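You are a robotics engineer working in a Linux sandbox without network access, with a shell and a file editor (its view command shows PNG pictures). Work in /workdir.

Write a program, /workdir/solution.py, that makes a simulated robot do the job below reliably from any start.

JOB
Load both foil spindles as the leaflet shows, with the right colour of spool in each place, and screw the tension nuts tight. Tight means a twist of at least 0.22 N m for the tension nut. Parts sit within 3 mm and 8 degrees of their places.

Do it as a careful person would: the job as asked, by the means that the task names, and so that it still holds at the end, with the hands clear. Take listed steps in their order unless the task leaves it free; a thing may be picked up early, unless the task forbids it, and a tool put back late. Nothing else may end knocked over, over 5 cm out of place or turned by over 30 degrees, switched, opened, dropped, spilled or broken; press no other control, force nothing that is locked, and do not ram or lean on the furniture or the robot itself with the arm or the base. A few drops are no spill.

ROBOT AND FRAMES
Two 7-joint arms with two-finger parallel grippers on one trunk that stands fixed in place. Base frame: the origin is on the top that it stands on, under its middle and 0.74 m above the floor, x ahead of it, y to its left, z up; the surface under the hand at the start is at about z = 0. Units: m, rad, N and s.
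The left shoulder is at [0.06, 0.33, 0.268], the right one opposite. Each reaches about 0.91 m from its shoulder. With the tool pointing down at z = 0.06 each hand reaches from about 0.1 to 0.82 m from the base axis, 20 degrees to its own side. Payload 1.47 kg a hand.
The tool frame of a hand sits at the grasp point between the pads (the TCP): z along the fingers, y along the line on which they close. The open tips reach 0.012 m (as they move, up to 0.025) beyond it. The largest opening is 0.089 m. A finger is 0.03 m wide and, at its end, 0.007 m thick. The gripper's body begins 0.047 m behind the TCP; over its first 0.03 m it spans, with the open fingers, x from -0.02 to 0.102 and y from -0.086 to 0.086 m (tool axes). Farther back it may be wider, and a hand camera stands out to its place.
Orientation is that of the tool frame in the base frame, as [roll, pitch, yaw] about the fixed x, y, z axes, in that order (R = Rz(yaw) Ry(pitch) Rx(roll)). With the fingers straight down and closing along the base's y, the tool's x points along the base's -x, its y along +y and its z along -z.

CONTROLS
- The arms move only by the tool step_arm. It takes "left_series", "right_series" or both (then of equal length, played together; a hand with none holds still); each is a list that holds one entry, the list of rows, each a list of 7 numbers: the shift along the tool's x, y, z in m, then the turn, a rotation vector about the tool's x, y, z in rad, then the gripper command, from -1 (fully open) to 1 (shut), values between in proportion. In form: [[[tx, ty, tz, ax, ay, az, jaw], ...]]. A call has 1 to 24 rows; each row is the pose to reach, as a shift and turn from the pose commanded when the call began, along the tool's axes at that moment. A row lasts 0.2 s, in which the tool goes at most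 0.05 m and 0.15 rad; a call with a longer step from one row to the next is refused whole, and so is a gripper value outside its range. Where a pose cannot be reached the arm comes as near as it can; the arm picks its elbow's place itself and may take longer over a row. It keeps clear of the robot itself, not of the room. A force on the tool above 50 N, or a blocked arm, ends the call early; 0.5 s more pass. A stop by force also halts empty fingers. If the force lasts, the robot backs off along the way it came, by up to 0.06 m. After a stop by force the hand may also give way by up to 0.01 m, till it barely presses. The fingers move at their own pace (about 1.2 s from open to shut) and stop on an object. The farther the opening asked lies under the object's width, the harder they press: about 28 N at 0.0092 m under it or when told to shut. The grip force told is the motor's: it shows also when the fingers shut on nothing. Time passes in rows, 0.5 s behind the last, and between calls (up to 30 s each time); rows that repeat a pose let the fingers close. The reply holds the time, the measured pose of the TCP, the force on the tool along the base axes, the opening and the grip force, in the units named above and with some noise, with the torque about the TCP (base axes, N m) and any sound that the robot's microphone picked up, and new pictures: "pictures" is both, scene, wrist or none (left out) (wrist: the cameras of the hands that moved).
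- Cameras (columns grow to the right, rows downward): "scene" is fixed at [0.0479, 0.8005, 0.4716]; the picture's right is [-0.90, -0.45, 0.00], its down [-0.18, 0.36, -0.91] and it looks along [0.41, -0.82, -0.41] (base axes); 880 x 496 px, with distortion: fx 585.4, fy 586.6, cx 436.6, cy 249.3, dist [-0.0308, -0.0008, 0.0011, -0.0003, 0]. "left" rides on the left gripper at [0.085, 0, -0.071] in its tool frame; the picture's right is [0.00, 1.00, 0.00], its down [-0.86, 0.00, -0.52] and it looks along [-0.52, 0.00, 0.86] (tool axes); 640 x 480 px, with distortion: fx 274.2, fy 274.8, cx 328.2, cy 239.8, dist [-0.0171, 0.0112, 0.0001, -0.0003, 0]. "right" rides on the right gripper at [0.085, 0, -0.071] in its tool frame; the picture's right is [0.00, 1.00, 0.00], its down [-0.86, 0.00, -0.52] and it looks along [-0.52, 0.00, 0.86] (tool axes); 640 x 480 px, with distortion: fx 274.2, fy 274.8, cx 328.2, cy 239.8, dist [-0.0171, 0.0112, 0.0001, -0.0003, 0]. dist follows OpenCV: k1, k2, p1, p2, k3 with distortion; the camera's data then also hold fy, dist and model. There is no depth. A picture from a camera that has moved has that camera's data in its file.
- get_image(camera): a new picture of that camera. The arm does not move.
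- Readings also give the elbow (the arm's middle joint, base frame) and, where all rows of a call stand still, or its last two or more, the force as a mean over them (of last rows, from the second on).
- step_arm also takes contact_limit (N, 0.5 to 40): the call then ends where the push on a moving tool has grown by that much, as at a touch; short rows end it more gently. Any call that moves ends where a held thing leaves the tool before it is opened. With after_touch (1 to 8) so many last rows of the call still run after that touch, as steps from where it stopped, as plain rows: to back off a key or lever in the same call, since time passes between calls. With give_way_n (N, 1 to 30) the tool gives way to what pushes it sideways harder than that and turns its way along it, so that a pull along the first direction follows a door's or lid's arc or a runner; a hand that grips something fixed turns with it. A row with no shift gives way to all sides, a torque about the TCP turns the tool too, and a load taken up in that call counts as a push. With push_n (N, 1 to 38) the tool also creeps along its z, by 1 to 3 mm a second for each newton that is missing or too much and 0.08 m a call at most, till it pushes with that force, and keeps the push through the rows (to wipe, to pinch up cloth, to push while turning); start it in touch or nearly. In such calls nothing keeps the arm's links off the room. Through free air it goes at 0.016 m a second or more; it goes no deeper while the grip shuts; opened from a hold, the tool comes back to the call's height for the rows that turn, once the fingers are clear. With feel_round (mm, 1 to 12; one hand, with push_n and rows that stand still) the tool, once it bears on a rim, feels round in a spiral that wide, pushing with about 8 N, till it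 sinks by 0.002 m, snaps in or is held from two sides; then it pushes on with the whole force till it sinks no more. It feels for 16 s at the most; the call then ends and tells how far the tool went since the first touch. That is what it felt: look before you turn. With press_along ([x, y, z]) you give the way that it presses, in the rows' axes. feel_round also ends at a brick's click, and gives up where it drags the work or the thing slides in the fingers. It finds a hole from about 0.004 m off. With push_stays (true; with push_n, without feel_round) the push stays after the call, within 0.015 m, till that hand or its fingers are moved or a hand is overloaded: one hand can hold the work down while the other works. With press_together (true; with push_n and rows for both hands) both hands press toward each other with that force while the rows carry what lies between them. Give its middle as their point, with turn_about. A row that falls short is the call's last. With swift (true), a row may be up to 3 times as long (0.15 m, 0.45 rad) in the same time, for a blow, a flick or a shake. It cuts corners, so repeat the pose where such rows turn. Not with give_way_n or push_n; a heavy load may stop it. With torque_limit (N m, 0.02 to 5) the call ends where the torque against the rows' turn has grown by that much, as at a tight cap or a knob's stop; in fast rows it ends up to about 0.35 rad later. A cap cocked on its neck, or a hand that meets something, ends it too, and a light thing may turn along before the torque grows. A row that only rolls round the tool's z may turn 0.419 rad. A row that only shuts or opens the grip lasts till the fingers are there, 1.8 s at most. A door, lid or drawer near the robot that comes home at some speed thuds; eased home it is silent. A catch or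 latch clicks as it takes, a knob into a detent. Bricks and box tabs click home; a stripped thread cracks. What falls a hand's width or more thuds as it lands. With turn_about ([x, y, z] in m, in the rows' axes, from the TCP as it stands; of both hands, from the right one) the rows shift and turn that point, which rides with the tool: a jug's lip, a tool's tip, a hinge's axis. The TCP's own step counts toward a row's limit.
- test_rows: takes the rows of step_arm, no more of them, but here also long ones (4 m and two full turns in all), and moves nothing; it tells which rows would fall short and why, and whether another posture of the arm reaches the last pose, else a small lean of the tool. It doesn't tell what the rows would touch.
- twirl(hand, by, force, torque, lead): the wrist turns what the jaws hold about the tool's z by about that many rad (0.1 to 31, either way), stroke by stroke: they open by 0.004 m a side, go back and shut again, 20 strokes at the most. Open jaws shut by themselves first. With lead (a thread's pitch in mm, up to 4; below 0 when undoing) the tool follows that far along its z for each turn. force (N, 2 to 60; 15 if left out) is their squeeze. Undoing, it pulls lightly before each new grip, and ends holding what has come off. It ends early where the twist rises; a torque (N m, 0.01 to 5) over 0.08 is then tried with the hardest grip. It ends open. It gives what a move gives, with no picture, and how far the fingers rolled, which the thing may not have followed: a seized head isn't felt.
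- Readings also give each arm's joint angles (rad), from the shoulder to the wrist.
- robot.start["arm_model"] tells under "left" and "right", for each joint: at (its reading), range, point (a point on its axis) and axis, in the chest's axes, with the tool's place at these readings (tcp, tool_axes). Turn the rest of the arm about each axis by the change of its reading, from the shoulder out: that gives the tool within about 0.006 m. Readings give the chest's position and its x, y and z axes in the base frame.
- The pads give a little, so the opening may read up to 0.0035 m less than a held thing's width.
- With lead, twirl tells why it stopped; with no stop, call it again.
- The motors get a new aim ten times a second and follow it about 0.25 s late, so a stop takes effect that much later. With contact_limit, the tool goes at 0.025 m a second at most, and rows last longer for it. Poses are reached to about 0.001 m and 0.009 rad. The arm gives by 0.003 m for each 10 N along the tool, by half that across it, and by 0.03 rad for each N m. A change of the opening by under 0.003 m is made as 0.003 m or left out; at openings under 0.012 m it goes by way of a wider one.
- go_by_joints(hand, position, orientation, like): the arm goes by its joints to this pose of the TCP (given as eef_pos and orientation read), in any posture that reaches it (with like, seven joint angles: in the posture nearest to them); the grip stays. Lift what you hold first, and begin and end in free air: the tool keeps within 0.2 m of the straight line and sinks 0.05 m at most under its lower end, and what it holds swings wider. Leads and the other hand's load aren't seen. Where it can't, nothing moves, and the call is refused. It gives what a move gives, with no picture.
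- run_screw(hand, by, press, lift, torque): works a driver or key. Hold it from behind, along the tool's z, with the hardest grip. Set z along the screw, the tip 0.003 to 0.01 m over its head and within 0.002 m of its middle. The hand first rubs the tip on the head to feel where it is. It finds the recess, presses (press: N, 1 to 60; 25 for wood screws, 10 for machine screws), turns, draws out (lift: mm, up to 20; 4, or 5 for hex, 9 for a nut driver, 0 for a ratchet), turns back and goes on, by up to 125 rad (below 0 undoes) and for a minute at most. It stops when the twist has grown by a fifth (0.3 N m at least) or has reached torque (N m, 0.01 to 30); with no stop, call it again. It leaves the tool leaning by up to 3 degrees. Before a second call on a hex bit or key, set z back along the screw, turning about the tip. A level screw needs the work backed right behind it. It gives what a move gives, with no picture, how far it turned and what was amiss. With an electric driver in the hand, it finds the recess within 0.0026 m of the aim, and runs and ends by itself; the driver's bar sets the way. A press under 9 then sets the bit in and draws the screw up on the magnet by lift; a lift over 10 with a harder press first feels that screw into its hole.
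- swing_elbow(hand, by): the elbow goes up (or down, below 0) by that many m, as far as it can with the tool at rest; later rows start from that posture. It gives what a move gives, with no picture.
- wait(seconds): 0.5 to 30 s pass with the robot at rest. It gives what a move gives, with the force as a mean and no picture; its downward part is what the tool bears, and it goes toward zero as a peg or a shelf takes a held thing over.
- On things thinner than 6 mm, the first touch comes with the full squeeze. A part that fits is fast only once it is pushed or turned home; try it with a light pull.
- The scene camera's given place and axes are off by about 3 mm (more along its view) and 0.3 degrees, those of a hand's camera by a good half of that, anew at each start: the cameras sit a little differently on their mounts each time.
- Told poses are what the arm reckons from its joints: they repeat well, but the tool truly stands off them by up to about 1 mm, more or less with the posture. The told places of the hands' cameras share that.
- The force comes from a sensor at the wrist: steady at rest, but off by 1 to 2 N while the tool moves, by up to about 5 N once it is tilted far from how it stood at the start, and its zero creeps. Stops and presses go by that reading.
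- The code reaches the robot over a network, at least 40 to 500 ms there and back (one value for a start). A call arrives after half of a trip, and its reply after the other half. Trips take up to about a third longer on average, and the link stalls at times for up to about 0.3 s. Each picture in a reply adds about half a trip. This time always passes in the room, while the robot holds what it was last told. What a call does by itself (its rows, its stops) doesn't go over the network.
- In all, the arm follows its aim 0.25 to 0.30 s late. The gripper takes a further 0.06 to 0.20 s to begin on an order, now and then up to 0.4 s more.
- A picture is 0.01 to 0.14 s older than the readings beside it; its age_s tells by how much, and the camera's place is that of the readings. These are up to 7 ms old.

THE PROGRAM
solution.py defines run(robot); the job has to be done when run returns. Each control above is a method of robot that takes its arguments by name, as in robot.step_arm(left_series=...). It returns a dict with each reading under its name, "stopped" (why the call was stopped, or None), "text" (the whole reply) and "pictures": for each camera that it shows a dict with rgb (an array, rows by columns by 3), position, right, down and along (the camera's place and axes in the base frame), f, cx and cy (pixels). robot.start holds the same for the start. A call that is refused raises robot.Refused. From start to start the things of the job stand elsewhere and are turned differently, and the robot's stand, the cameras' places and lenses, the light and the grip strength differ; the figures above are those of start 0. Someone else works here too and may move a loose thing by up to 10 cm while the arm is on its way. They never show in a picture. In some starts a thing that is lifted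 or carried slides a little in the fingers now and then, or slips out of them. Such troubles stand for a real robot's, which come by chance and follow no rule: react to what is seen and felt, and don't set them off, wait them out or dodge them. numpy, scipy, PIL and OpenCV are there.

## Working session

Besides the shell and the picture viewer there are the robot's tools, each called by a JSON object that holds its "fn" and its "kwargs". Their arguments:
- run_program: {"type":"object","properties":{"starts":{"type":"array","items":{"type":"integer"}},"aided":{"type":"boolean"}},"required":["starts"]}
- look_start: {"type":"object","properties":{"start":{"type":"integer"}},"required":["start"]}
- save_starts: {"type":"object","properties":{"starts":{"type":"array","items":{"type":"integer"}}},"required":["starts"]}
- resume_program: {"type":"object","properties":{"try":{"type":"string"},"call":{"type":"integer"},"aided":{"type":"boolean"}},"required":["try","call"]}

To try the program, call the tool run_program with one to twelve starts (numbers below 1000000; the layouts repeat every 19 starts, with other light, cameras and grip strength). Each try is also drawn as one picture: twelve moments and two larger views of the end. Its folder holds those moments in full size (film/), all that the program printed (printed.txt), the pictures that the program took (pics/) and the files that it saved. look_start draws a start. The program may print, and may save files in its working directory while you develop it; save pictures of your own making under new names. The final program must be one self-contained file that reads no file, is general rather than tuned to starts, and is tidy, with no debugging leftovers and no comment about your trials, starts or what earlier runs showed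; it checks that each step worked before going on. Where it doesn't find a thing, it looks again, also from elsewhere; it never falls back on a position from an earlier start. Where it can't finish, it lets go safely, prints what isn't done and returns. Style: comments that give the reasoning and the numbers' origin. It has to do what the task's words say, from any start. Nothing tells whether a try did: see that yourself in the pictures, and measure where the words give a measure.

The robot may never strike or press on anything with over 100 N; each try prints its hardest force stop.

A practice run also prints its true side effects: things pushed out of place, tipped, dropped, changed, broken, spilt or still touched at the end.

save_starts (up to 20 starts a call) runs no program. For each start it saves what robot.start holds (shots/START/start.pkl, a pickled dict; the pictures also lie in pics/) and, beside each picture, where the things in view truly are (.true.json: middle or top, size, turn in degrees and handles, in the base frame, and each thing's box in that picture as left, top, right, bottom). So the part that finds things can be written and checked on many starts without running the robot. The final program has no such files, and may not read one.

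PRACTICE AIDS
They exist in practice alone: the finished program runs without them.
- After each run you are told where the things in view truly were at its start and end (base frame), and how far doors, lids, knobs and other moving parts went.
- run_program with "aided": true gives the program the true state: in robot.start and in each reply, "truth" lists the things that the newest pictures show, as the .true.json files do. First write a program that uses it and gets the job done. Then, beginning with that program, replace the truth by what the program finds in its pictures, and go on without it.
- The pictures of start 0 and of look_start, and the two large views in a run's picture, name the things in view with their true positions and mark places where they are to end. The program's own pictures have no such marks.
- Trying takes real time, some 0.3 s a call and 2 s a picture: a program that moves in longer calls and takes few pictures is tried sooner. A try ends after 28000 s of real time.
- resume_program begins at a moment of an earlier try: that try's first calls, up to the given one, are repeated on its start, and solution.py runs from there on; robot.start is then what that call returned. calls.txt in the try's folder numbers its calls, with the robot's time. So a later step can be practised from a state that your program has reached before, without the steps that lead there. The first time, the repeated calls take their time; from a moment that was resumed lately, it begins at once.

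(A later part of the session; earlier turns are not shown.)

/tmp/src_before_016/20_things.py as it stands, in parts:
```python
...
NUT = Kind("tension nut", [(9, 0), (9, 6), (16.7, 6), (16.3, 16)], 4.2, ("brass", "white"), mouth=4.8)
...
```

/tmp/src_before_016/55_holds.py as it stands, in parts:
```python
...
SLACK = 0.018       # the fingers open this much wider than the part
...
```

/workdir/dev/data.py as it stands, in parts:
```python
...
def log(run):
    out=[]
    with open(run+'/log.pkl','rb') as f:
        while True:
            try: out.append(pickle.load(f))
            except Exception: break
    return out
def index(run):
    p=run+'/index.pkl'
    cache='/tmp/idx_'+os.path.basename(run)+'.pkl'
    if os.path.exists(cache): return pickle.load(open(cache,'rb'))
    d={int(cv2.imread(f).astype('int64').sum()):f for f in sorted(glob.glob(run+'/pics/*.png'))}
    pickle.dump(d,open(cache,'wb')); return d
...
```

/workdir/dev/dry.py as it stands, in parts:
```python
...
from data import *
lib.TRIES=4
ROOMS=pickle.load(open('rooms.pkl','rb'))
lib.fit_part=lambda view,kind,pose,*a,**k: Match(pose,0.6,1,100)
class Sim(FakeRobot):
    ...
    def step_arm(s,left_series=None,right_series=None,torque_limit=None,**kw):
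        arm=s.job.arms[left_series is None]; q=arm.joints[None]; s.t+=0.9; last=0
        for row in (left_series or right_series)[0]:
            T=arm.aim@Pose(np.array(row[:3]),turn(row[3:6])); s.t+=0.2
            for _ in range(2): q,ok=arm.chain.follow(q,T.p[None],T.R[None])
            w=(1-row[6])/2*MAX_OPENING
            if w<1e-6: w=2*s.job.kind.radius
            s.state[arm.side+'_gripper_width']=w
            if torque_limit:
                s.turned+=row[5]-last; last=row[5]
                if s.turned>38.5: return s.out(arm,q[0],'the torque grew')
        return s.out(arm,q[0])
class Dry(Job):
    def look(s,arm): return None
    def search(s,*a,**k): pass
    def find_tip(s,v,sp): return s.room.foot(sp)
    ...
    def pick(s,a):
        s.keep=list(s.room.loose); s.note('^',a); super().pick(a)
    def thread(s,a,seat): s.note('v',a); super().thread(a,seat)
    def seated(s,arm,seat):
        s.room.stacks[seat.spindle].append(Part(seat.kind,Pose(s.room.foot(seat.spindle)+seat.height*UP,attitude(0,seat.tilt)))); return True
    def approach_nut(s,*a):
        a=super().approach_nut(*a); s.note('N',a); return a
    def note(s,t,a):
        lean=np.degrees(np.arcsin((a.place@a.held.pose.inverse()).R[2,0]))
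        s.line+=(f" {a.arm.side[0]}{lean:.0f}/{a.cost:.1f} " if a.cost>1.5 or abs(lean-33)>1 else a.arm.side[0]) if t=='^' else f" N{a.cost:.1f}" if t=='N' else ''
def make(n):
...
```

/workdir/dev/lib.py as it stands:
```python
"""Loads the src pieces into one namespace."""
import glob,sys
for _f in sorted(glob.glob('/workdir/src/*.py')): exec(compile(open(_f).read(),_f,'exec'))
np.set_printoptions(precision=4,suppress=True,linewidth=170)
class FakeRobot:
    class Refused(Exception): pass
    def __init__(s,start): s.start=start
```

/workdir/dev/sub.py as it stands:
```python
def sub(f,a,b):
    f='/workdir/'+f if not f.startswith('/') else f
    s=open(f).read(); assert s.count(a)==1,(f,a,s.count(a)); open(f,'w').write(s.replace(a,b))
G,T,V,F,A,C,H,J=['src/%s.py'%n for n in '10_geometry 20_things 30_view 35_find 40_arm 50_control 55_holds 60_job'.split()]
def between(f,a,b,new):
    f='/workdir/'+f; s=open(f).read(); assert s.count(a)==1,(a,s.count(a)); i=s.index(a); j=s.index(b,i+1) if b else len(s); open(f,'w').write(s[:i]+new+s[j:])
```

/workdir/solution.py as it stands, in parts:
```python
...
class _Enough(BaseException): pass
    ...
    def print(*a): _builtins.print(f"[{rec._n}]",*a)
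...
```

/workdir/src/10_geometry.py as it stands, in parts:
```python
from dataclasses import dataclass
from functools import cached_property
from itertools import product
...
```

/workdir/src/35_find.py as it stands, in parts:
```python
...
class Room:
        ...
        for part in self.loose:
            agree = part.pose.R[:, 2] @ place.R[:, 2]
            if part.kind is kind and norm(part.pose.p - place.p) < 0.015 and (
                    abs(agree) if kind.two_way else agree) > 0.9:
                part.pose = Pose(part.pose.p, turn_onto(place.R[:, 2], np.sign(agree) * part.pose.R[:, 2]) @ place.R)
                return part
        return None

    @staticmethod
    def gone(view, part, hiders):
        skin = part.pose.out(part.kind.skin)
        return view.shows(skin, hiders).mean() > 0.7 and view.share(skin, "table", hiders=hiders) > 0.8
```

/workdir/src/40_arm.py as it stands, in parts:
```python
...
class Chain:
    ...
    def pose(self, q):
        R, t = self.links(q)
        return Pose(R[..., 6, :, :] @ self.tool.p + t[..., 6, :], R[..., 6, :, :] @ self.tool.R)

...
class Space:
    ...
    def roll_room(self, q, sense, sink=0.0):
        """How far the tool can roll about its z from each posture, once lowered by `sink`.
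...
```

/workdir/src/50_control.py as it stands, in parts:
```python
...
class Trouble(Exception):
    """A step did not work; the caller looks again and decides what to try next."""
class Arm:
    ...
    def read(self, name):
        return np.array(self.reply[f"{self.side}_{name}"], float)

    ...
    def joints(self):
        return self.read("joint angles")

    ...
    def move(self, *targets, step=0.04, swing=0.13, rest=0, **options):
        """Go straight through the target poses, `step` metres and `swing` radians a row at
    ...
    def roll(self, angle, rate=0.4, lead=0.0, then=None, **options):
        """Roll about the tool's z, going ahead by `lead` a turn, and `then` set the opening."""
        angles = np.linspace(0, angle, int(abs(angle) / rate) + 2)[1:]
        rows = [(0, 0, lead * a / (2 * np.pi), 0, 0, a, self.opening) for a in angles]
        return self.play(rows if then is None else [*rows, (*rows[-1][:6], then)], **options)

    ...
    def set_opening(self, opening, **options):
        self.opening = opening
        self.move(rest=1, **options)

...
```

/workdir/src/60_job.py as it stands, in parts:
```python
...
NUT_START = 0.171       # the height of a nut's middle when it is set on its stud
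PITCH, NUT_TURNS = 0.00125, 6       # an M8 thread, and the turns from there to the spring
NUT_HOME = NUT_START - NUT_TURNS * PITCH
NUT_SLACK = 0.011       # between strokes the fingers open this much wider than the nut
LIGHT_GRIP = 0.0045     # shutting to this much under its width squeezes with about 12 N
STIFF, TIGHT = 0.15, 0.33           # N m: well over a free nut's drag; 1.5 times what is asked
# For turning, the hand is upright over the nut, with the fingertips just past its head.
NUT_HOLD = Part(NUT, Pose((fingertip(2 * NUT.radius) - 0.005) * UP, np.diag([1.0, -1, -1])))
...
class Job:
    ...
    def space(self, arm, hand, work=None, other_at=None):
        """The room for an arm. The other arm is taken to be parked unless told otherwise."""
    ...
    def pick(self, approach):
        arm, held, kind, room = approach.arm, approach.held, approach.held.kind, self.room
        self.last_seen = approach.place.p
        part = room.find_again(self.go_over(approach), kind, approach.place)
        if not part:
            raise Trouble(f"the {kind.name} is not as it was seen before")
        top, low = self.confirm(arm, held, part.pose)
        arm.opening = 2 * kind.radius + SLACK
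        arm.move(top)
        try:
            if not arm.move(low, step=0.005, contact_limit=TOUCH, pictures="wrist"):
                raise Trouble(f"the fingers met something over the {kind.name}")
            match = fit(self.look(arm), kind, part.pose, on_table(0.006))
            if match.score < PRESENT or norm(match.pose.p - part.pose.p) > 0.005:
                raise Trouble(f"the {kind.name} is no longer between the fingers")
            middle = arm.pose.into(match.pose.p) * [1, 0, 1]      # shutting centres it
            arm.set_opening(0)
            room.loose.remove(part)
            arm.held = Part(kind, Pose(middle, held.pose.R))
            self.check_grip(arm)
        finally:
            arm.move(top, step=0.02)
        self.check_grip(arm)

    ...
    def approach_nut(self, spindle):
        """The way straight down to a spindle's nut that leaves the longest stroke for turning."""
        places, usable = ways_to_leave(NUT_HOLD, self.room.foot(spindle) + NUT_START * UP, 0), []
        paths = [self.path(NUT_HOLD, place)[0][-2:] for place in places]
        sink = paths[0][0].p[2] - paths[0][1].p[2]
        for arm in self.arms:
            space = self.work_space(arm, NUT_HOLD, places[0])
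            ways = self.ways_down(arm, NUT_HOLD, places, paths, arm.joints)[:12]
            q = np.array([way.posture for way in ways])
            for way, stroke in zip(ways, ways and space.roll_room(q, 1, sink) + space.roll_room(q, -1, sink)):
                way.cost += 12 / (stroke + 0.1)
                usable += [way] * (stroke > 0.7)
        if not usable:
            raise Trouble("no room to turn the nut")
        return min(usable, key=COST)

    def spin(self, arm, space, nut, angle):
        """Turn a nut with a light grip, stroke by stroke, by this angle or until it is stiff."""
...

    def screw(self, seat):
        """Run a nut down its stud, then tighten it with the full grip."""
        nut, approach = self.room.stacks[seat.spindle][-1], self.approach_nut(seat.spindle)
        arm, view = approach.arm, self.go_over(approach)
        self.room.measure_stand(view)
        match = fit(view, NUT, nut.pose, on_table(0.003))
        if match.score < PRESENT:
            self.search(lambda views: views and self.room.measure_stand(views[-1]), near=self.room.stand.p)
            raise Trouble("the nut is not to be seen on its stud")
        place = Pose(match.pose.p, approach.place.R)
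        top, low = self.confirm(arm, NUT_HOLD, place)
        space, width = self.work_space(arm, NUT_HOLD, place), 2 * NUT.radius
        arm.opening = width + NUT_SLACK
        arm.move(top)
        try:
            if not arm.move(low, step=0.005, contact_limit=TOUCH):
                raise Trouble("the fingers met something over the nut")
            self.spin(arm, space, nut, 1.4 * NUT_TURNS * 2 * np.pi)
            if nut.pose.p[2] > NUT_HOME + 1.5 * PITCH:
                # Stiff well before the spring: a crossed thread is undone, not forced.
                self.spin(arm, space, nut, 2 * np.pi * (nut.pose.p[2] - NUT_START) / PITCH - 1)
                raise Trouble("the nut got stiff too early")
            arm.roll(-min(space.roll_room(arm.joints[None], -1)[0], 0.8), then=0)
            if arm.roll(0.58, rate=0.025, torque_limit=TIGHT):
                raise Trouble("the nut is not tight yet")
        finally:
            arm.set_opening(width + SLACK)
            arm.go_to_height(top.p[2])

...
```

```bash
cd /workdir/runs && grep -l "torque" */solution.py | head; for r in 008 009; do echo == $r; cut -c1-220 ${r}_start2/printed.txt | tail -45; done; tail -50 009_start2/solution.py
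```

```text
006_start2/solution.py
007_start2/solution.py
008_start2/solution.py
009_start2/solution.py
013_start57/solution.py
013_start61/solution.py
013_start66/solution.py
013_start69/solution.py
014_start57/solution.py
014_start61/solution.py
== 008
dict_keys(['stopped', 'text', 'time_s', 'left_eef_pos', 'left_orientation', 'left_contact_force', 'left_moment', 'left_gripper_width', 'left_grip_force', 'left_joint angles', 'left_elbow', 'right_eef_pos', 'right_orienta
tension nut 0 right cost 0.43 plan 0.2s
  travel 1 1 0.01 q [-0.22 -0.34 -0.    2.76 -0.    0.72  0.57] dq 0.006
   hover 373.2 z 0.1074 err [-0.2  0.2 -0. ] [ 0. -3.  0.] F [ 0.4 -0.8 -0.4] M [ 0.07  0.07 -0.01] w 0.0521 0.1 
   down 376.4 z 0.0277 err [0.1 0.  0.3] [ 0. -3.  0.] F [ 0.2 -0.6 -0.9] M [ 0.07  0.04 -0.01] w 0.0521 0.1 
   shut 378.1 z 0.0278 err [0.  0.1 0.4] [ 2. -5.  0.] F [ 0.4 -0.6 -0.6] M [ 0.09  0.05 -0.02] w 0.0328 28.0 
   lift 379.8 z 0.1078 err [-0.3  0.   0.4] [ 0. -3.  0.] F [ 0.5 -0.6 -1.4] M [0.07 0.09 0.  ] w 0.0328 27.9 
  travel 2 2 0.01 q [ 0.69  0.17  0.07  1.84 -0.01  1.13  1.29] dq 0.023
   above 385.0 z 0.2006 err [-0.5 -0.2  0.2] [ 0. -3. -1.] F [ 0.3 -0.2 -1.9] M [ 0.07  0.02 -0.01] w 0.0328 28.2 
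     truth [] [0.4397 0.0259 0.    ]
   touch 388.0 z 0.1909 err [0. 0. 0.] [0. 0. 0.] F [-0.5  2.7 -0.8] M [ 0.04  0.08 -0.02] w 0.0328 28.6 stopped in row 11 (right hand): the force on the tool changed by as much as was asked; the commanded pose now lies 
     truth [('spindle stand', [0.444, -0.035, 0.085], -86.0, 0), ('tension spring', [0.44, 0.026, 0.146], 21.0, 0)]
   twirl 417.2 z 0.1895 err [-0.1  0.2 -1.4] [-5. -2.  7.] F [ 0.1 -0.5 -1. ] M [ 0.08  0.04 -0.02] w 0.0504 0.1 fingers rolled: 6.283 | strokes: 3
[ 0.606  0.204  0.162  1.906 -0.04   1.033  1.302] ['stopped', 'text', 'time_s', 'chest position', 'chest axes', 'fingers rolled', 'strokes', 'truth', 'pictures']
     truth [('spindle stand', [0.444, -0.035, 0.085], -86.0, 0), ('tension spring', [0.44, 0.026, 0.146], 21.0, 0)]
   twirl 483.0 z 0.1853 err [ 0.2  0.2 -5.6] [  -21.     6. -1388.] F [ 0.4 -0.5 -0.5] M [ 0.04  0.07 -0.01] w 0.05 0.1 fingers rolled: 17.104 | strokes: 6
[ 0.665  0.22   0.098  1.89  -0.023  1.049  2.686] ['stopped', 'text', 'time_s', 'chest position', 'chest axes', 'fingers rolled', 'strokes', 'truth', 'pictures']
     truth [('spindle stand', [0.444, -0.035, 0.085], -86.0, 0), ('tension spring', [0.44, 0.026, 0.146], 21.0, 0)]
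   twirl 554.9 z 0.1819 err [ 1.   0.1 -9. ] [ -7.  12. 577.] F [-0.1 -0.4 -0.8] M [ 0.06 -0.03 -0.03] w 0.0491 0.0 fingers rolled: 14.364 | strokes: 7 | stopped: the twist at the wrist rose to the torque asked for
[ 0.489  0.23   0.284  1.897 -0.07   1.037  0.75 ] ['stopped', 'text', 'time_s', 'chest position', 'chest axes', 'fingers rolled', 'strokes', 'truth', 'pictures']
     truth [('spindle stand', [0.444, -0.035, 0.085], -86.0, 0), ('tension spring', [0.44, 0.026, 0.146], 21.0, 0)]
== 009
dict_keys(['stopped', 'text', 'time_s', 'left_eef_pos', 'left_orientation', 'left_contact_force', 'left_moment', 'left_gripper_width', 'left_grip_force', 'left_joint angles', 'left_elbow', 'right_eef_pos', 'right_orienta
tension nut 0 right cost 0.43 plan 0.2s
  travel 1 1 0.01 q [-0.22 -0.34 -0.    2.76 -0.    0.72  0.57] dq 0.004
   hover 373.2 z 0.1080 err [-0.1  0.1  0.6] [-0. -3.  0.] F [ 0.2 -0.5 -0.6] M [0.1  0.07 0.  ] w 0.0521 0.1 
   down 376.4 z 0.0276 err [0.2 0.3 0.2] [-0. -3.  0.] F [ 0.2 -0.3 -0.9] M [ 0.02  0.04 -0.02] w 0.0521 0.1 
   shut 377.9 z 0.0275 err [0.  0.3 0.1] [ 2. -2.  0.] F [ 0.2 -0.4 -0.6] M [ 0.03  0.05 -0.01] w 0.0328 28.0 
   lift 379.6 z 0.1077 err [-0.3  0.2  0.3] [-0. -3.  0.] F [ 0.4 -0.3 -2. ] M [ 0.02  0.07 -0.02] w 0.0328 27.9 
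  travel 2 2 0.02 q [ 0.69  0.17  0.07  1.84 -0.01  1.13  1.29] dq 0.026
   above 384.6 z 0.2005 err [ 0.1 -0.1  0.1] [-1.  1. -0.] F [ 0.5 -0.4 -1.9] M [ 0.03  0.04 -0.02] w 0.0328 28.4 
     truth [] [0.4397 0.0259 0.    ]
   touch 1.0 387.7 z 0.1964 err [0. 0. 0.] [0. 0. 0.] F [-0.1 -0.6 -0.5] M [0.01 0.05 0.  ] w 0.0328 28.0 stopped in row 6 (right hand): the force on the tool changed by as much as was asked; the commanded pose now lies 
   touch 1.6 391.6 z 0.1964 err [0. 0. 0.] [0. 0. 0.] F [ 0.2 -0.5 -0.3] M [ 0.02  0.07 -0.01] w 0.0328 27.7 stopped in row 7 (right hand): the force on the tool changed by as much as was asked; the commanded pose now li
   touch 2.2 395.4 z 0.1963 err [0. 0. 0.] [0. 0. 0.] F [ 0.2 -0.2 -0.3] M [-0.02  0.07 -0.01] w 0.0328 28.3 stopped in row 6 (right hand): the force on the tool changed by as much as was asked; the commanded pose now li
   touch 2.8 399.3 z 0.1961 err [0. 0. 0.] [0. 0. 0.] F [ 0.2 -0.2 -0.1] M [ 0.05  0.04 -0.01] w 0.0328 27.8 stopped in row 6 (right hand): the force on the tool changed by as much as was asked; the commanded pose now li
   feel 404.4 z 0.1905 err [0. 0. 0.] [0. 0. 0.] F [-0.2 -0.8  3.4] M [0.12 0.05 0.  ] w 0.0328 28.2 the right tool went since the first touch: [-0.004, 0.0012, -0.0058] | stopped in row 2 (right hand): it sank and bears
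[-0.0013  0.0012 -0.0099]
   stroke 1.50 q7 2.78 407.4 z 0.1901 err [ 0.2  0.1 -0.1] [-1. -2.  2.] F [ 0.4 -0.2 -0.8] M [ 0.1   0.16 -0.01] w 0.0328 11.8 
   stroke -5.60 q7 -2.73 413.1 z 0.1906 err [0.4 0.1 0.4] [ 4. -1.  3.] F [ 0.1 -1.  -0.3] M [ 0.09  0.01 -0.02] w 0.0336 13.3 
   stroke 5.60 q7 2.79 417.2 z 0.1891 err [ 0.1 -0.1  0. ] [0. 0. 1.] F [ 0.4 -0.4 -0.8] M [ 0.04  0.05 -0.02] w 0.0443 0.1 
   stroke -5.60 q7 -2.73 422.3 z 0.1892 err [-0.3 -0.4  0.1] [ 4. -1. -1.] F [-0.1 -0.5  0.1] M [ 0.05 -0.02 -0.02] w 0.0336 13.4 
   stroke 5.60 q7 2.78 426.8 z 0.1875 err [-0.   0.2 -0.5] [-1.  2.  2.] F [ 0.5 -0.3 -0.8] M [ 0.02  0.07 -0.03] w 0.0437 0.1 
   stroke -5.60 q7 -2.73 432.1 z 0.1879 err [-0.2 -0.1 -0.1] [-0. -4.  1.] F [ 0.8 -0.6 -0.4] M [ 0.06  0.11 -0.01] w 0.0336 13.8 
   stroke 5.60 q7 2.79 436.4 z 0.1867 err [-0.3  0.1 -0.2] [-1. -2.  0.] F [ 0.1 -0.6 -0.6] M [ 0.06  0.02 -0.02] w 0.0441 0.0 
   stroke -5.60 q7 -2.73 441.4 z 0.1874 err [-0.3 -0.4  0.5] [ 2. -2.  0.] F [ 0.3 -0.7 -0.5] M [0.09 0.07 0.  ] w 0.0328 11.1 
   stroke 5.60 q7 2.78 445.4 z 0.1857 err [-0.3  0.1 -0. ] [-2.  1.  3.] F [ 0.4 -0.1 -0.3] M [ 0.    0.06 -0.01] w 0.0437 0.0 
   stroke -5.60 q7 -2.73 450.4 z 0.1865 err [-0.3 -0.4  0.8] [ 1.  1. -4.] F [-0.1 -1.2  1.8] M [ 0.03  0.07 -0.05] w 0.034 16.0 
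   stroke 5.60 q7 2.78 455.4 z 0.1845 err [-0.1 -0.1 -0.1] [-3. -0.  3.] F [-0.1 -0.3 -0.8] M [ 0.03 -0.01 -0.02] w 0.0441 0.2 
   stroke -5.60 q7 -2.73 460.5 z 0.1843 err [-0.2 -0.1 -0.3] [ 0. -0.  3.] F [ 0.3 -0.1 -0.2] M [-0.03  0.04  0.  ] w 0.0328 11.0 
   stroke 5.60 q7 2.78 464.8 z 0.1830 err [-0.   0.  -0.5] [-2.  1.  2.] F [ 0.1 -0.5 -0.6] M [0.04 0.02 0.  ] w 0.0437 0.0 
   stroke -5.60 q7 -2.72 469.9 z 0.1831 err [-0.2  0.  -0.4] [-1. -3.  1.] F [ 0.4 -0.1 -0.4] M [ 0.    0.1  -0.03] w 0.0336 13.7 
   stroke 5.60 q7 0.73 472.6 z 0.1821 err [0. 0. 0.] [0. 0. 0.] F [ 0.4 -0.3 -0.8] M [-0.05  0.06 -0.09] w 0.034 13.7 stopped in row 10 (right hand): the torque grew by the amount asked; the commanded pose is now the mea
[ 0.599  0.215  0.173  1.913 -0.052  1.021  0.728]
   stroke -0.72 q7 0.01 476.2 z 0.1821 err [-0.3  0.   0. ] [ 2. -1. 13.] F [-0.1 -1.1  0.1] M [ 0.01 -0.02  0.04] w 0.0332 28.1 
   stroke 0.50 q7 0.08 478.2 z 0.1821 err [0. 0. 0.] [0. 0. 0.] F [ 0.2 -0.2 -1. ] M [-0.02  0.03 -0.01] w 0.0332 28.0 stopped in row 4 (right hand): the torque grew by the amount asked; the commanded pose is now the mea
   rest 479.6 z 0.1821 err [0. 0. 0.] [ 1. -1.  2.] F [ 0.3 -0.2 -0.9] M [0.02 0.04 0.  ] w 0.0332 27.9 
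   stroke 0.50 q7 0.10 480.7 z 0.1821 err [0. 0. 0.] [0. 0. 0.] F [ 0.6  0.2 -0.6] M [ 0.05  0.07 -0.15] w 0.0328 28.1 stopped in row 3 (right hand): the torque grew by the amount asked; the commanded pose is now the mea
   rest 482.1 z 0.1821 err [0. 0. 0.] [1. 1. 4.] F [ 0.6  0.1 -0.5] M [ 0.02  0.04 -0.12] w 0.0328 27.9 
   stroke 0.50 q7 0.58 488.8 z 0.1817 err [-0.1  0.  -0.4] [-0.  2. 10.] F [-0.2  0.2 -0.6] M [-0.04 -0.04  0.12] w 0.0336 27.8 
   rest 490.1 z 0.1817 err [-0.1  0.  -0.4] [-1.  1.  8.] F [-0.3  0.2 -0.6] M [ 0.   -0.03  0.02] w 0.0336 27.5 
   stroke 0.50 q7 1.07 495.7 z 0.1819 err [-0.7  0.1 -0.2] [-0.  4. 11.] F [-0.4 -0.4 -0.7] M [ 0.05 -0.04  0.05] w 0.0336 27.9 
   rest 497.0 z 0.1819 err [-0.7  0.1 -0.2] [-0.  4. 11.] F [ 0.2  0.1 -0.6] M [ 0.01 -0.01  0.06] w 0.0336 27.9 
    for xy,i,h,lean,s,under,rise in plan[14:]:
        t=find(*xy); w=t['size'][0]; lean=np.radians(lean); s*=MM; h*=MM; op=w+0.018
        foot=np.array(t['centre'])*[1,1,0]; H=np.arange(24)*np.pi/12; best=None; t0=time.time()
        seat=x.level[i]-under*MM; low=max(seat+h,0.169-0.133) if lean else seat+h
        for arm in x.arms.values():
            A=[[grip_pose(foot+(h+d)*UP,a,lean,s,w) for d in (0.08,0)] for a in H]
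            Bp=[[grip_pose(x.sp(i)+z*UP,a,lean,s,w) for z in (0.169+h+0.03,low)] for a in H]
            oa=x.space(arm,op,skip=t).options(A,arm.joints,0.003,0.015)
            if not oa: continue
            ob=x.space(arm,op,skip=t,spindle=i).options(Bp,oa[0][2],0.005,0.02)
            if ob and (best is None or oa[0][0]+ob[0][0]<best[0]): best=(oa[0][0]+ob[0][0],arm,A[oa[0][1]],oa[0][2],Bp[ob[0][1]],ob[0][2])
        c,arm,A,qa,Bp,qb=best; print(t['name'],i,arm.side,'cost %.2f plan %.1fs'%(c,time.time()-t0))
        x.travel(arm,qa); arm.opening=op; arm.move(A[0],rest=2,pictures='wrist'); x.rep(arm,'hover')
        arm.move(A[1].shifted(0.01*UP),step=0.02); arm.move(A[1],step=0.003,contact_limit=6); x.rep(arm,'down')
        arm.set_opening(0); x.rep(arm,'shut'); arm.move(A[0],step=0.02); x.rep(arm,'lift'); x.parts.remove(t)
        x.travel(arm,qb); arm.move(Bp[0].shifted(-0.026*UP),rest=3,pictures='both'); x.rep(arm,'above')
        print('     truth',[(u['centre'],u['tilt']) for u in arm.reply['truth'] if u['name']==t['name'] and u['centre'][2]>0.16],x.sp(i))
        if t['name']=='tension nut': break
        arm.shift(-0.03*UP,step=0.003,rest=3,contact_limit=6); x.rep(arm,'on')
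        arm.move(Bp[1].shifted(-0.001*UP),step=0.01,rest=3,contact_limit=6,pictures='both'); x.rep(arm,'seat')
        arm.set_opening(op); x.rep(arm,'open'); arm.move(Bp[0],step=0.03,pictures='wrist'); x.rep(arm,'up')
        x.level[i]+=rise*MM
        q=np.array([0,-0.6,0,2.1,0,1.5,0.]); 
        x.travel(arm,q)


    top=arm.aim
    for off in (1.0,1.6,2.2,2.8):
        arm.move(top.shifted([off*MM,0,0])); arm.shift(-0.02*UP,step=0.0015,rest=2,contact_limit=4); x.rep(arm,'touch %.1f'%off)
        if off<2.5: arm.shift(0.01*UP)
    arm.move(rest=2,push_n=6,feel_round=4); x.rep(arm,'feel'); print(arm.pose.p-top.p)
    def stroke(by,rate,lead,then=None,**kw):
        n=int(np.ceil(abs(by)/rate)); jaw=lambda: float(1-2*arm.opening/MAX_OPENING)
        rows=[[0,0,lead*by*k/n/2/np.pi,0,0,by*k/n,jaw()] for k in range(1,n+1)]
        if then is not None: arm.opening=then; rows.append(rows[-1][:6]+[jaw()])
        arm.reply=robot.step_arm(**{arm.side+'_series':[rows]},**kw)
        arm.aim=arm.pose if arm.reply['stopped'] else Pose(arm.aim.out(rows[-1][:3]),arm.aim.R@turn(rows[-1][3:6]))
        x.rep(arm,'stroke %.2f q7 %.2f'%(by,arm.joints[6])); return not arm.reply['stopped']
    arm.set_opening(0.029)
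    try: stroke(2.8-arm.joints[6],0.4,1.25*MM,torque_limit=0.15); lead=1.25*MM
    except robot.Refused as e: print('refused',e); lead=0; stroke(2.8-arm.joints[6],0.4,0,torque_limit=0.15)
    arm.set_opening(0.044)
    for k in range(8):
        stroke(-5.6,0.4,0,then=0.029)
        if not stroke(5.6,0.4,lead,then=0.044,torque_limit=0.15): break
    print(arm.joints)
    arm.set_opening(0.044); stroke(-arm.joints[6],0.4,0,then=0)
    for lim in (0.3,0.3,0.5,2):
        stroke(0.5,0.025,0,torque_limit=lim); arm.move(rest=3); x.rep(arm,'rest')
    arm.set_opening(0.05); arm.shift(0.05*UP,pictures='both')
```

```bash
cd /workdir && sed -n 386,392p runs/015_start85/calls.txt && cat > dev/exp_nut.py <<'E'
import numpy as np
def run(robot):
    S='left'; st={'w':0.029,'r':robot.start}
    def rows(by,rate=0.4,then=None,rest=0,**kw):
        n=max(1,int(np.ceil(abs(by)/rate))); jaw=lambda: 1-2*st['w']/0.089
        R=[[0,0,0,0,0,by*k/n,jaw()] for k in range(1,n+1)]
        if then is not None: st['w']=then; R.append(R[-1][:6]+[jaw()])
        R+=[R[-1]]*rest
        y0=st['r'][S+'_orientation'][2]; r=st['r']=robot.step_arm(**{S+'_series':[R]},**kw)
        st['d']=-((r[S+'_orientation'][2]-y0+np.pi)%(2*np.pi)-np.pi); return r
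    def yaw():
        r=rows(0,then=0.06,pictures='both')
        return [(t['centre'],t.get('turn',t.get('yaw'))) for t in r['truth'] if t['name']=='tension nut' and t['centre'][0]>0.5]
    M=lambda r: round(r[S+'_moment'][2],2)
    rows(2.4); print('free',yaw()); print([t for t in st['r']['truth'] if 'nut' in t['name']][:1])
    for k in range(8):
        a=rows(-0.6 if k else 0,then=0,rest=3); r=rows(0.6,0.025,torque_limit=0.1); d=st['d']
        print('seek',M(a),M(r),round(d,3),(r['stopped'] or '')[:18],r[S+'_grip_force'],yaw())
        if r['stopped'] and d<0.1: break
    for lim in (0.15,0.2,0.25,0.3,0.3,0.35,0.5,0.5):
        a=rows(-0.17,then=0,rest=3); r=rows(0.6,0.025,torque_limit=lim); d=st['d']
        print(lim,M(a),M(r),round(d,3),(r['stopped'] or '')[:18],r[S+'_gripper_width'],yaw())
    for tq in (0.25,0.3,0.4):
        y0=st['r'][S+'_joint angles'][6]; t0=st['r']['time_s']
        r=st['r']=robot.twirl(hand=S,by=0.6,force=60,torque=tq); st['w']=0.05
        print('twirl',tq,r['stopped'],r['fingers rolled'],r['strokes'],y0,r[S+'_joint angles'][6],r['time_s']-t0,yaw())
E
cp dev/exp_nut.py solution.py
```

```text
386 861.1 s step_arm
387 866.0 s step_arm
388 870.4 s step_arm
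389 875.7 s step_arm
390 880.1 s step_arm
391 881.1 s step_arm
392 883.6 s step_arm
```

{"fn": "resume_program", "kwargs": {"try": "015_start85", "call": 389, "aided": true}}

```text
start 85: the program ran to its end; ended at 1027 s after 41 calls; force stops 1, the hardest at 50 N; side effects: none; picture: runs/016_start85/film.png
truly, at the start (base frame, m): 
truly, at the end (base frame, m): spindle stand middle [0.47, 0.003, 0.085], turned -29.0 degrees; brake disc middle [0.415, 0.033, 0.021], turned 107.0 degrees; end cone middle [0.416, 0.032, 0.037], turned -16.0 degrees; wide foil spool middle [0.416, 0.032, 0.061], turned -12.0 degrees; double cone middle [0.524, -0.028, 0.071], turned -99.0 degrees; narrow foil spool middle [0.415, 0.032, 0.111], turned -5.0 degrees; end cone middle [0.415, 0.032, 0.125], turned -67.0 degrees; tension spring middle [0.524, -0.027, 0.146], turned 71.0 degrees; brake disc middle [0.524, -0.028, 0.021], turned 76.0 degrees; end cone middle [0.524, -0.027, 0.037], turned -89.0 degrees; narrow foil spool middle [0.524, -0.027, 0.051], turned 35.0 degrees; double cone middle [0.416, 0.033, 0.091], turned -11.0 degrees; wide foil spool middle [0.524, -0.028, 0.101], turned -142.0 degrees; end cone middle [0.524, -0.028, 0.125], turned -158.0 degrees; tension spring middle [0.416, 0.033, 0.146], turned 19.0 degrees; tension nut middle [0.524, -0.027, 0.164], turned -45.0 degrees
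free [([0.524, -0.027, 0.164], 52.0)]
[{'name': 'tension nut', 'centre': [0.524, -0.027, 0.164], 'size': [0.034, 0.034, 0.016], 'yaw': 52.0, 'tilt': 0, 'foot_top_z': [0.156, 0.172]}]
seek 0.0 0.05 0.599  20.6 [([0.524, -0.027, 0.164], 17.0)]
seek -0.02 -0.06 0.366 stopped in row 16  21.2 [([0.524, -0.027, 0.164], 0.0)]
seek -0.03 -0.04 0.084 stopped in row 5 ( 20.9 [([0.524, -0.027, 0.164], -2.0)]
0.15 -0.04 -0.1 0.284 stopped in row 13  0.0335 [([0.524, -0.027, 0.164], -16.0)]
0.2 0.0 -0.1 0.162 stopped in row 9 ( 0.0335 [([0.524, -0.027, 0.164], -26.0)]
0.25 0.03 -0.07 0.126 stopped in row 6 ( 0.0327 [([0.524, -0.027, 0.164], -32.0)]
0.3 0.0 0.01 0.242 stopped in row 11  0.0327 [([0.524, -0.027, 0.164], -36.0)]
0.3 -0.01 -0.19 0.183 stopped in row 9 ( 0.0327 [([0.524, -0.027, 0.164], -36.0)]
0.35 0.0 0.07 0.223 stopped in row 10  0.0327 [([0.524, -0.027, 0.164], -39.0)]
0.5 -0.01 0.11 0.593  0.0335 [([0.524, -0.027, 0.164], -43.0)]
0.5 -0.03 0.17 0.592  0.034 [([0.524, -0.027, 0.164], -44.0)]
twirl 0.25 the twist at the wrist rose to the torque asked for 0.244 2 -0.187 -0.435 15.299999999999955 [([0.524, -0.027, 0.164], -44.0)]
twirl 0.3 None 0.593 2 -0.435 -0.951 16.100000000000023 [([0.524, -0.027, 0.164], -44.0)]
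twirl 0.4 None 0.593 1 -0.951 -1.508 7.2999999999999545 [([0.524, -0.027, 0.164], -45.0)]
```

```bash
cd /workdir/dev && python3 - <<'E'
from sub import *
between(J,'            self.spin(arm, space, nut, 1.4','        finally:\n            arm.set_opening(width + SLACK)','''            for _ in range(2):
                self.spin(arm, space, nut, 2 * np.pi * ((nut.pose.p[2] - NUT_HOME) / PITCH + 1))
                if nut.pose.p[2] < NUT_HOME + PITCH:
                    break
            else:   # stiff well before the spring: a crossed thread is undone, not forced
                self.spin(arm, space, nut, 2 * np.pi * (nut.pose.p[2] - NUT_START) / PITCH - 1)
                raise Trouble("the nut got stiff too early")
            if not any(self.tighten(arm, space, TIGHT) for _ in range(3)):
                raise Trouble("the nut is not tight yet")
            self.tighten(arm, space, FIRM)
''')
sub(J,'''    def screw(self, seat):''','''    @staticmethod
    def tighten(arm, space, torque):
        """One slow stroke with the full grip. Tells whether the nut withstood this torque."""
        arm.roll(-min(space.roll_room(arm.joints[None], -1)[0], 0.6), then=0)
        arm.move(rest=2)    # the twist from shutting on the knurls dies away
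        withstood = not arm.roll(0.58, rate=0.025, torque_limit=torque)
        arm.set_opening(2 * NUT.radius + NUT_SLACK)
        return withstood

    def screw(self, seat):''')
sub(J,'''STIFF, TIGHT = 0.15, 0.33           # N m: well over a free nut's drag; 1.5 times what is asked
''','''# Torques in N m. The knurls make the reading peak about a quarter over the steady twist, so
# TIGHT proves the 0.22 asked for. A last stroke adds what the fingers can give, up to FIRM.
STIFF, TIGHT, FIRM = 0.15, 0.3, 0.5
''')
from data import *
for run in sorted(glob.glob('/workdir/runs/01[345]*')):
    L=log(run); print(run[-6:],[round(float(np.percentile([r[s+'_grip_force'] for n,k,r in L if 'refused' not in r],99)),0) for s in ('left','right')],end='; ')
E
python3 - <<'E'
import re
s=open('/workdir/dev/dry.py').read()
s=s.replace("lib.fit_part=lambda","lib.fit=lib.fit_part=lambda")
i=s.index("    def seated"); j=s.index("    def approach_nut"); s=s[:i]+s[j:]
s=s.replace("s.keep=list(s.room.loose); ","").replace("s.note('v',a); super()","s.note('v',a); return super()").replace("abs(lean-33)","abs(lean-40)")
s=s.replace("if s.turned>38.5: return","if s.turned>38.5 and row[5]>0: return")
s=s.replace("lib.TRIES=4","""lib.TRIES=5
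import traceback,builtins
def _print(*a):
    e=sys.exc_info()[1]
    if e and not isinstance(e,Trouble): traceback.print_exc(file=sys.stdout)
    builtins.print('.....',*a)
lib.print=_print""")
open('/workdir/dev/dry.py','w').write(s)
E
cat > dryall.sh <<'E'
cd /workdir/dev; (python3 dry.py 20 21 22 23 24 25 26 27 28 30 > /tmp/d1 2>&1 & python3 dry.py 29 31 32 33 34 35 36 37 38 > /tmp/d2 2>&1; wait); cat /tmp/d1 /tmp/d2 | grep -v 'Both spindles' | uniq -c | sed 's/putting the //; s/ on the / /; s/ spindle:/:/; s/\.\.\.\.\. //' | cut -c6-260
E
time python3 dry.py 20 | tail -20
```

```text
tart57 [0.0, 0.0]; tart61 [0.0, 0.0]; tart66 [0.0, 0.0]; tart69 [0.0, 0.0]; tart57 [28.0, 28.0]; tart61 [0.0, 29.0]; tart66 [0.0, 29.0]; tart69 [28.0, 28.0]; tart76 [26.0, 26.0]; tart77 [28.0, 27.0]; tart78 [24.0, 24.0]; tart85 [21.0, 21.0]; tart86 [0.0, 28.0]; tart93 [0.0, 28.0];     usable += [way] * (stroke > 0.7)
              ~~~~~~^~~~~~~~~~~~~~~~
TypeError: can't multiply sequence by non-int of type 'numpy.bool'
..... tightening the tension nut on the left spindle: can't multiply sequence by non-int of type 'numpy.bool'
Traceback (most recent call last):
  File "/workdir/src/60_job.py", line 566, in persist
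    step(*args)
    ~~~~^^^^^^^
  File "/workdir/src/60_job.py", line 529, in screw
    nut, approach = self.room.stacks[seat.spindle][-1], self.approach_nut(seat.spindle)
                                                        ~~~~~~~~~~~~~~~~~^^^^^^^^^^^^^^
  File "/workdir/dev/dry.py", line 46, in approach_nut
    a=super().approach_nut(*a); s.note('N',a); return a
  File "/workdir/src/60_job.py", line 498, in approach_nut
    usable += [way] * (stroke > 0.7)
              ~~~~~~^~~~~~~~~~~~~~~~
TypeError: can't multiply sequence by non-int of type 'numpy.bool'
..... tightening the tension nut on the left spindle: can't multiply sequence by non-int of type 'numpy.bool'
..... Not done: tightening the tension nut on the left spindle; putting the tension nut on the right spindle; tightening the tension nut on the right spindle
r l-43/2.2 l l-43/2.4 lrl r58/2.8 lll r-43/3.9 lll | cpu 48 sim 492 calls 250
real	0m48.803s
user	0m48.236s
sys	0m0.350s
```

```bash
cd /workdir/dev && python3 - <<'E'
from sub import *
between(J,'            q = np.array([way.posture for way in ways])','        if not usable:','''            if ways:
                q = np.array([way.posture for way in ways])
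                strokes = space.roll_room(q, 1, sink) + space.roll_room(q, -1, sink)
                usable += [replace(way, cost=way.cost + 12 / stroke)
                           for way, stroke in zip(ways, strokes) if stroke > 0.7]
''')
sub(G,'import dataclass\n','import dataclass, replace\n')
E
time bash dryall.sh
```

```text
 1 == 20 1
 1 r l-43/2.2 l l-43/2.4 lrl r58/2.8 lll r-43/3.9 lll N2.0r N2.5 | cpu 50 sim 676 calls 326
 1 == 21 2
 1  r58/1.3  r58/1.6 rrrrrrrrrrrrr N2.2r N2.3 | cpu 23 sim 590 calls 287
 1 == 22 3
 2 tightening the tension nut left: the way down for the tension nut is not free
 1 tightening the tension nut left: no room to turn the nut
 2 tightening the tension nut left: the way down for the tension nut is not free
 1 Not done: tightening the tension nut left spindle; tension nut on the right spindle; tightening the tension nut on the right spindle
 1  r40/1.9  r58/1.3  r40/1.6 r r-30/0.7 rrr r20/0.7 rr r-43/1.1 rrr N10.2 N10.9 N13.3 N8.9 N14.1 | cpu 38 sim 546 calls 284
 1 == 23 4
 1 r r40/1.6  r58/1.0  r58/1.7 rr r58/1.1 rrrrrrrr N5.1r N2.1 | cpu 32 sim 608 calls 299
 1 == 24 5
 1 l r40/1.8 lllllllllllll N2.3l N2.2 | cpu 21 sim 585 calls 282
 1 == 25 6
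 1 rlrrrrrrlllrrll N2.5r N2.2 | cpu 23 sim 632 calls 303
 1 == 26 7
 1 rlrrrrl r-43/1.0 ll l-43/0.9 rr r49/3.3 r N2.4r N2.2 | cpu 32 sim 628 calls 302
 1 == 27 8
 1  r58/1.3 rlrrrrrrrrrrrr N2.2r N2.2 | cpu 24 sim 594 calls 286
 1 == 28 9
 5 silver spool right: no silver spool is to be seen
 1 Not done: silver spool right spindle; putting the end cone on the left spindle; putting the end cone on the right spindle; putting the tension spring on the left spindle; putting the tension spring on the right spindle; putting the tension nut on the l
 1 lr r40/1.6  r-43/2.5 rrrll | cpu 16 sim 274 calls 133
 1 == 30 11
 1 lrl r58/1.3 rrlrlllrrll N2.3r N2.2 | cpu 23 sim 635 calls 304
 1 == 29 10
 1 tightening the tension nut right: no room to turn the nut
 1  r58/2.3  r-43/3.5 r r49/4.1  r-30/1.2  r-30/2.2 rrrrr r-30/0.8 r r-43/4.0 r N2.0 r-30/1.1  N5.5 N5.8 | cpu 90 sim 738 calls 375
 1 == 31 12
 1 r r58/1.5 r r58/1.6 rrrrlllllll N2.2r N2.2 | cpu 27 sim 596 calls 285
 1 == 32 13
 1 l r58/1.8 r r40/1.5 rrrrrrrrrrr N2.3r N2.1 | cpu 26 sim 577 calls 281
 1 == 33 14
 1 rrr l40/3.2 lr r-43/0.9 llllllll N2.2l N2.3 | cpu 23 sim 591 calls 284
 1 == 34 15
 1 rrrrrrrrlllrlrr N2.1 r0/0.4  N2.0 | cpu 20 sim 583 calls 280
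 1 == 35 16
 1 ll l58/1.1 lrrrrlllllrl N2.2r N2.3 | cpu 23 sim 609 calls 293
 1 == 36 17
 1 tightening the tension nut left: the way down for the tension nut is not free
 1 tightening the tension nut left: no room to turn the nut
 1 tightening the tension nut left: the way down for the tension nut is not free
 1 tightening the tension nut left: no room to turn the nut
 1 tightening the tension nut left: the way down for the tension nut is not free
 1 Not done: tightening the tension nut left spindle; tension nut on the right spindle; tightening the tension nut on the right spindle
 1  l49/1.6 l r40/1.7  l40/2.0 rr r-43/1.1 r r20/1.4 rrrrrr N18.0 N18.8 N14.9 N19.2 N19.9 | cpu 42 sim 610 calls 322
 1 == 37 18
 1 r l-43/1.9 lrrrlrrllllll N2.3r N2.2 | cpu 29 sim 619 calls 299
 1 == 38 0
 1 lrllrrrrrllrrrl N2.2r N2.2 | cpu 21 sim 626 calls 301
real	5m1.403s
user	9m37.894s
sys	0m2.457s
```

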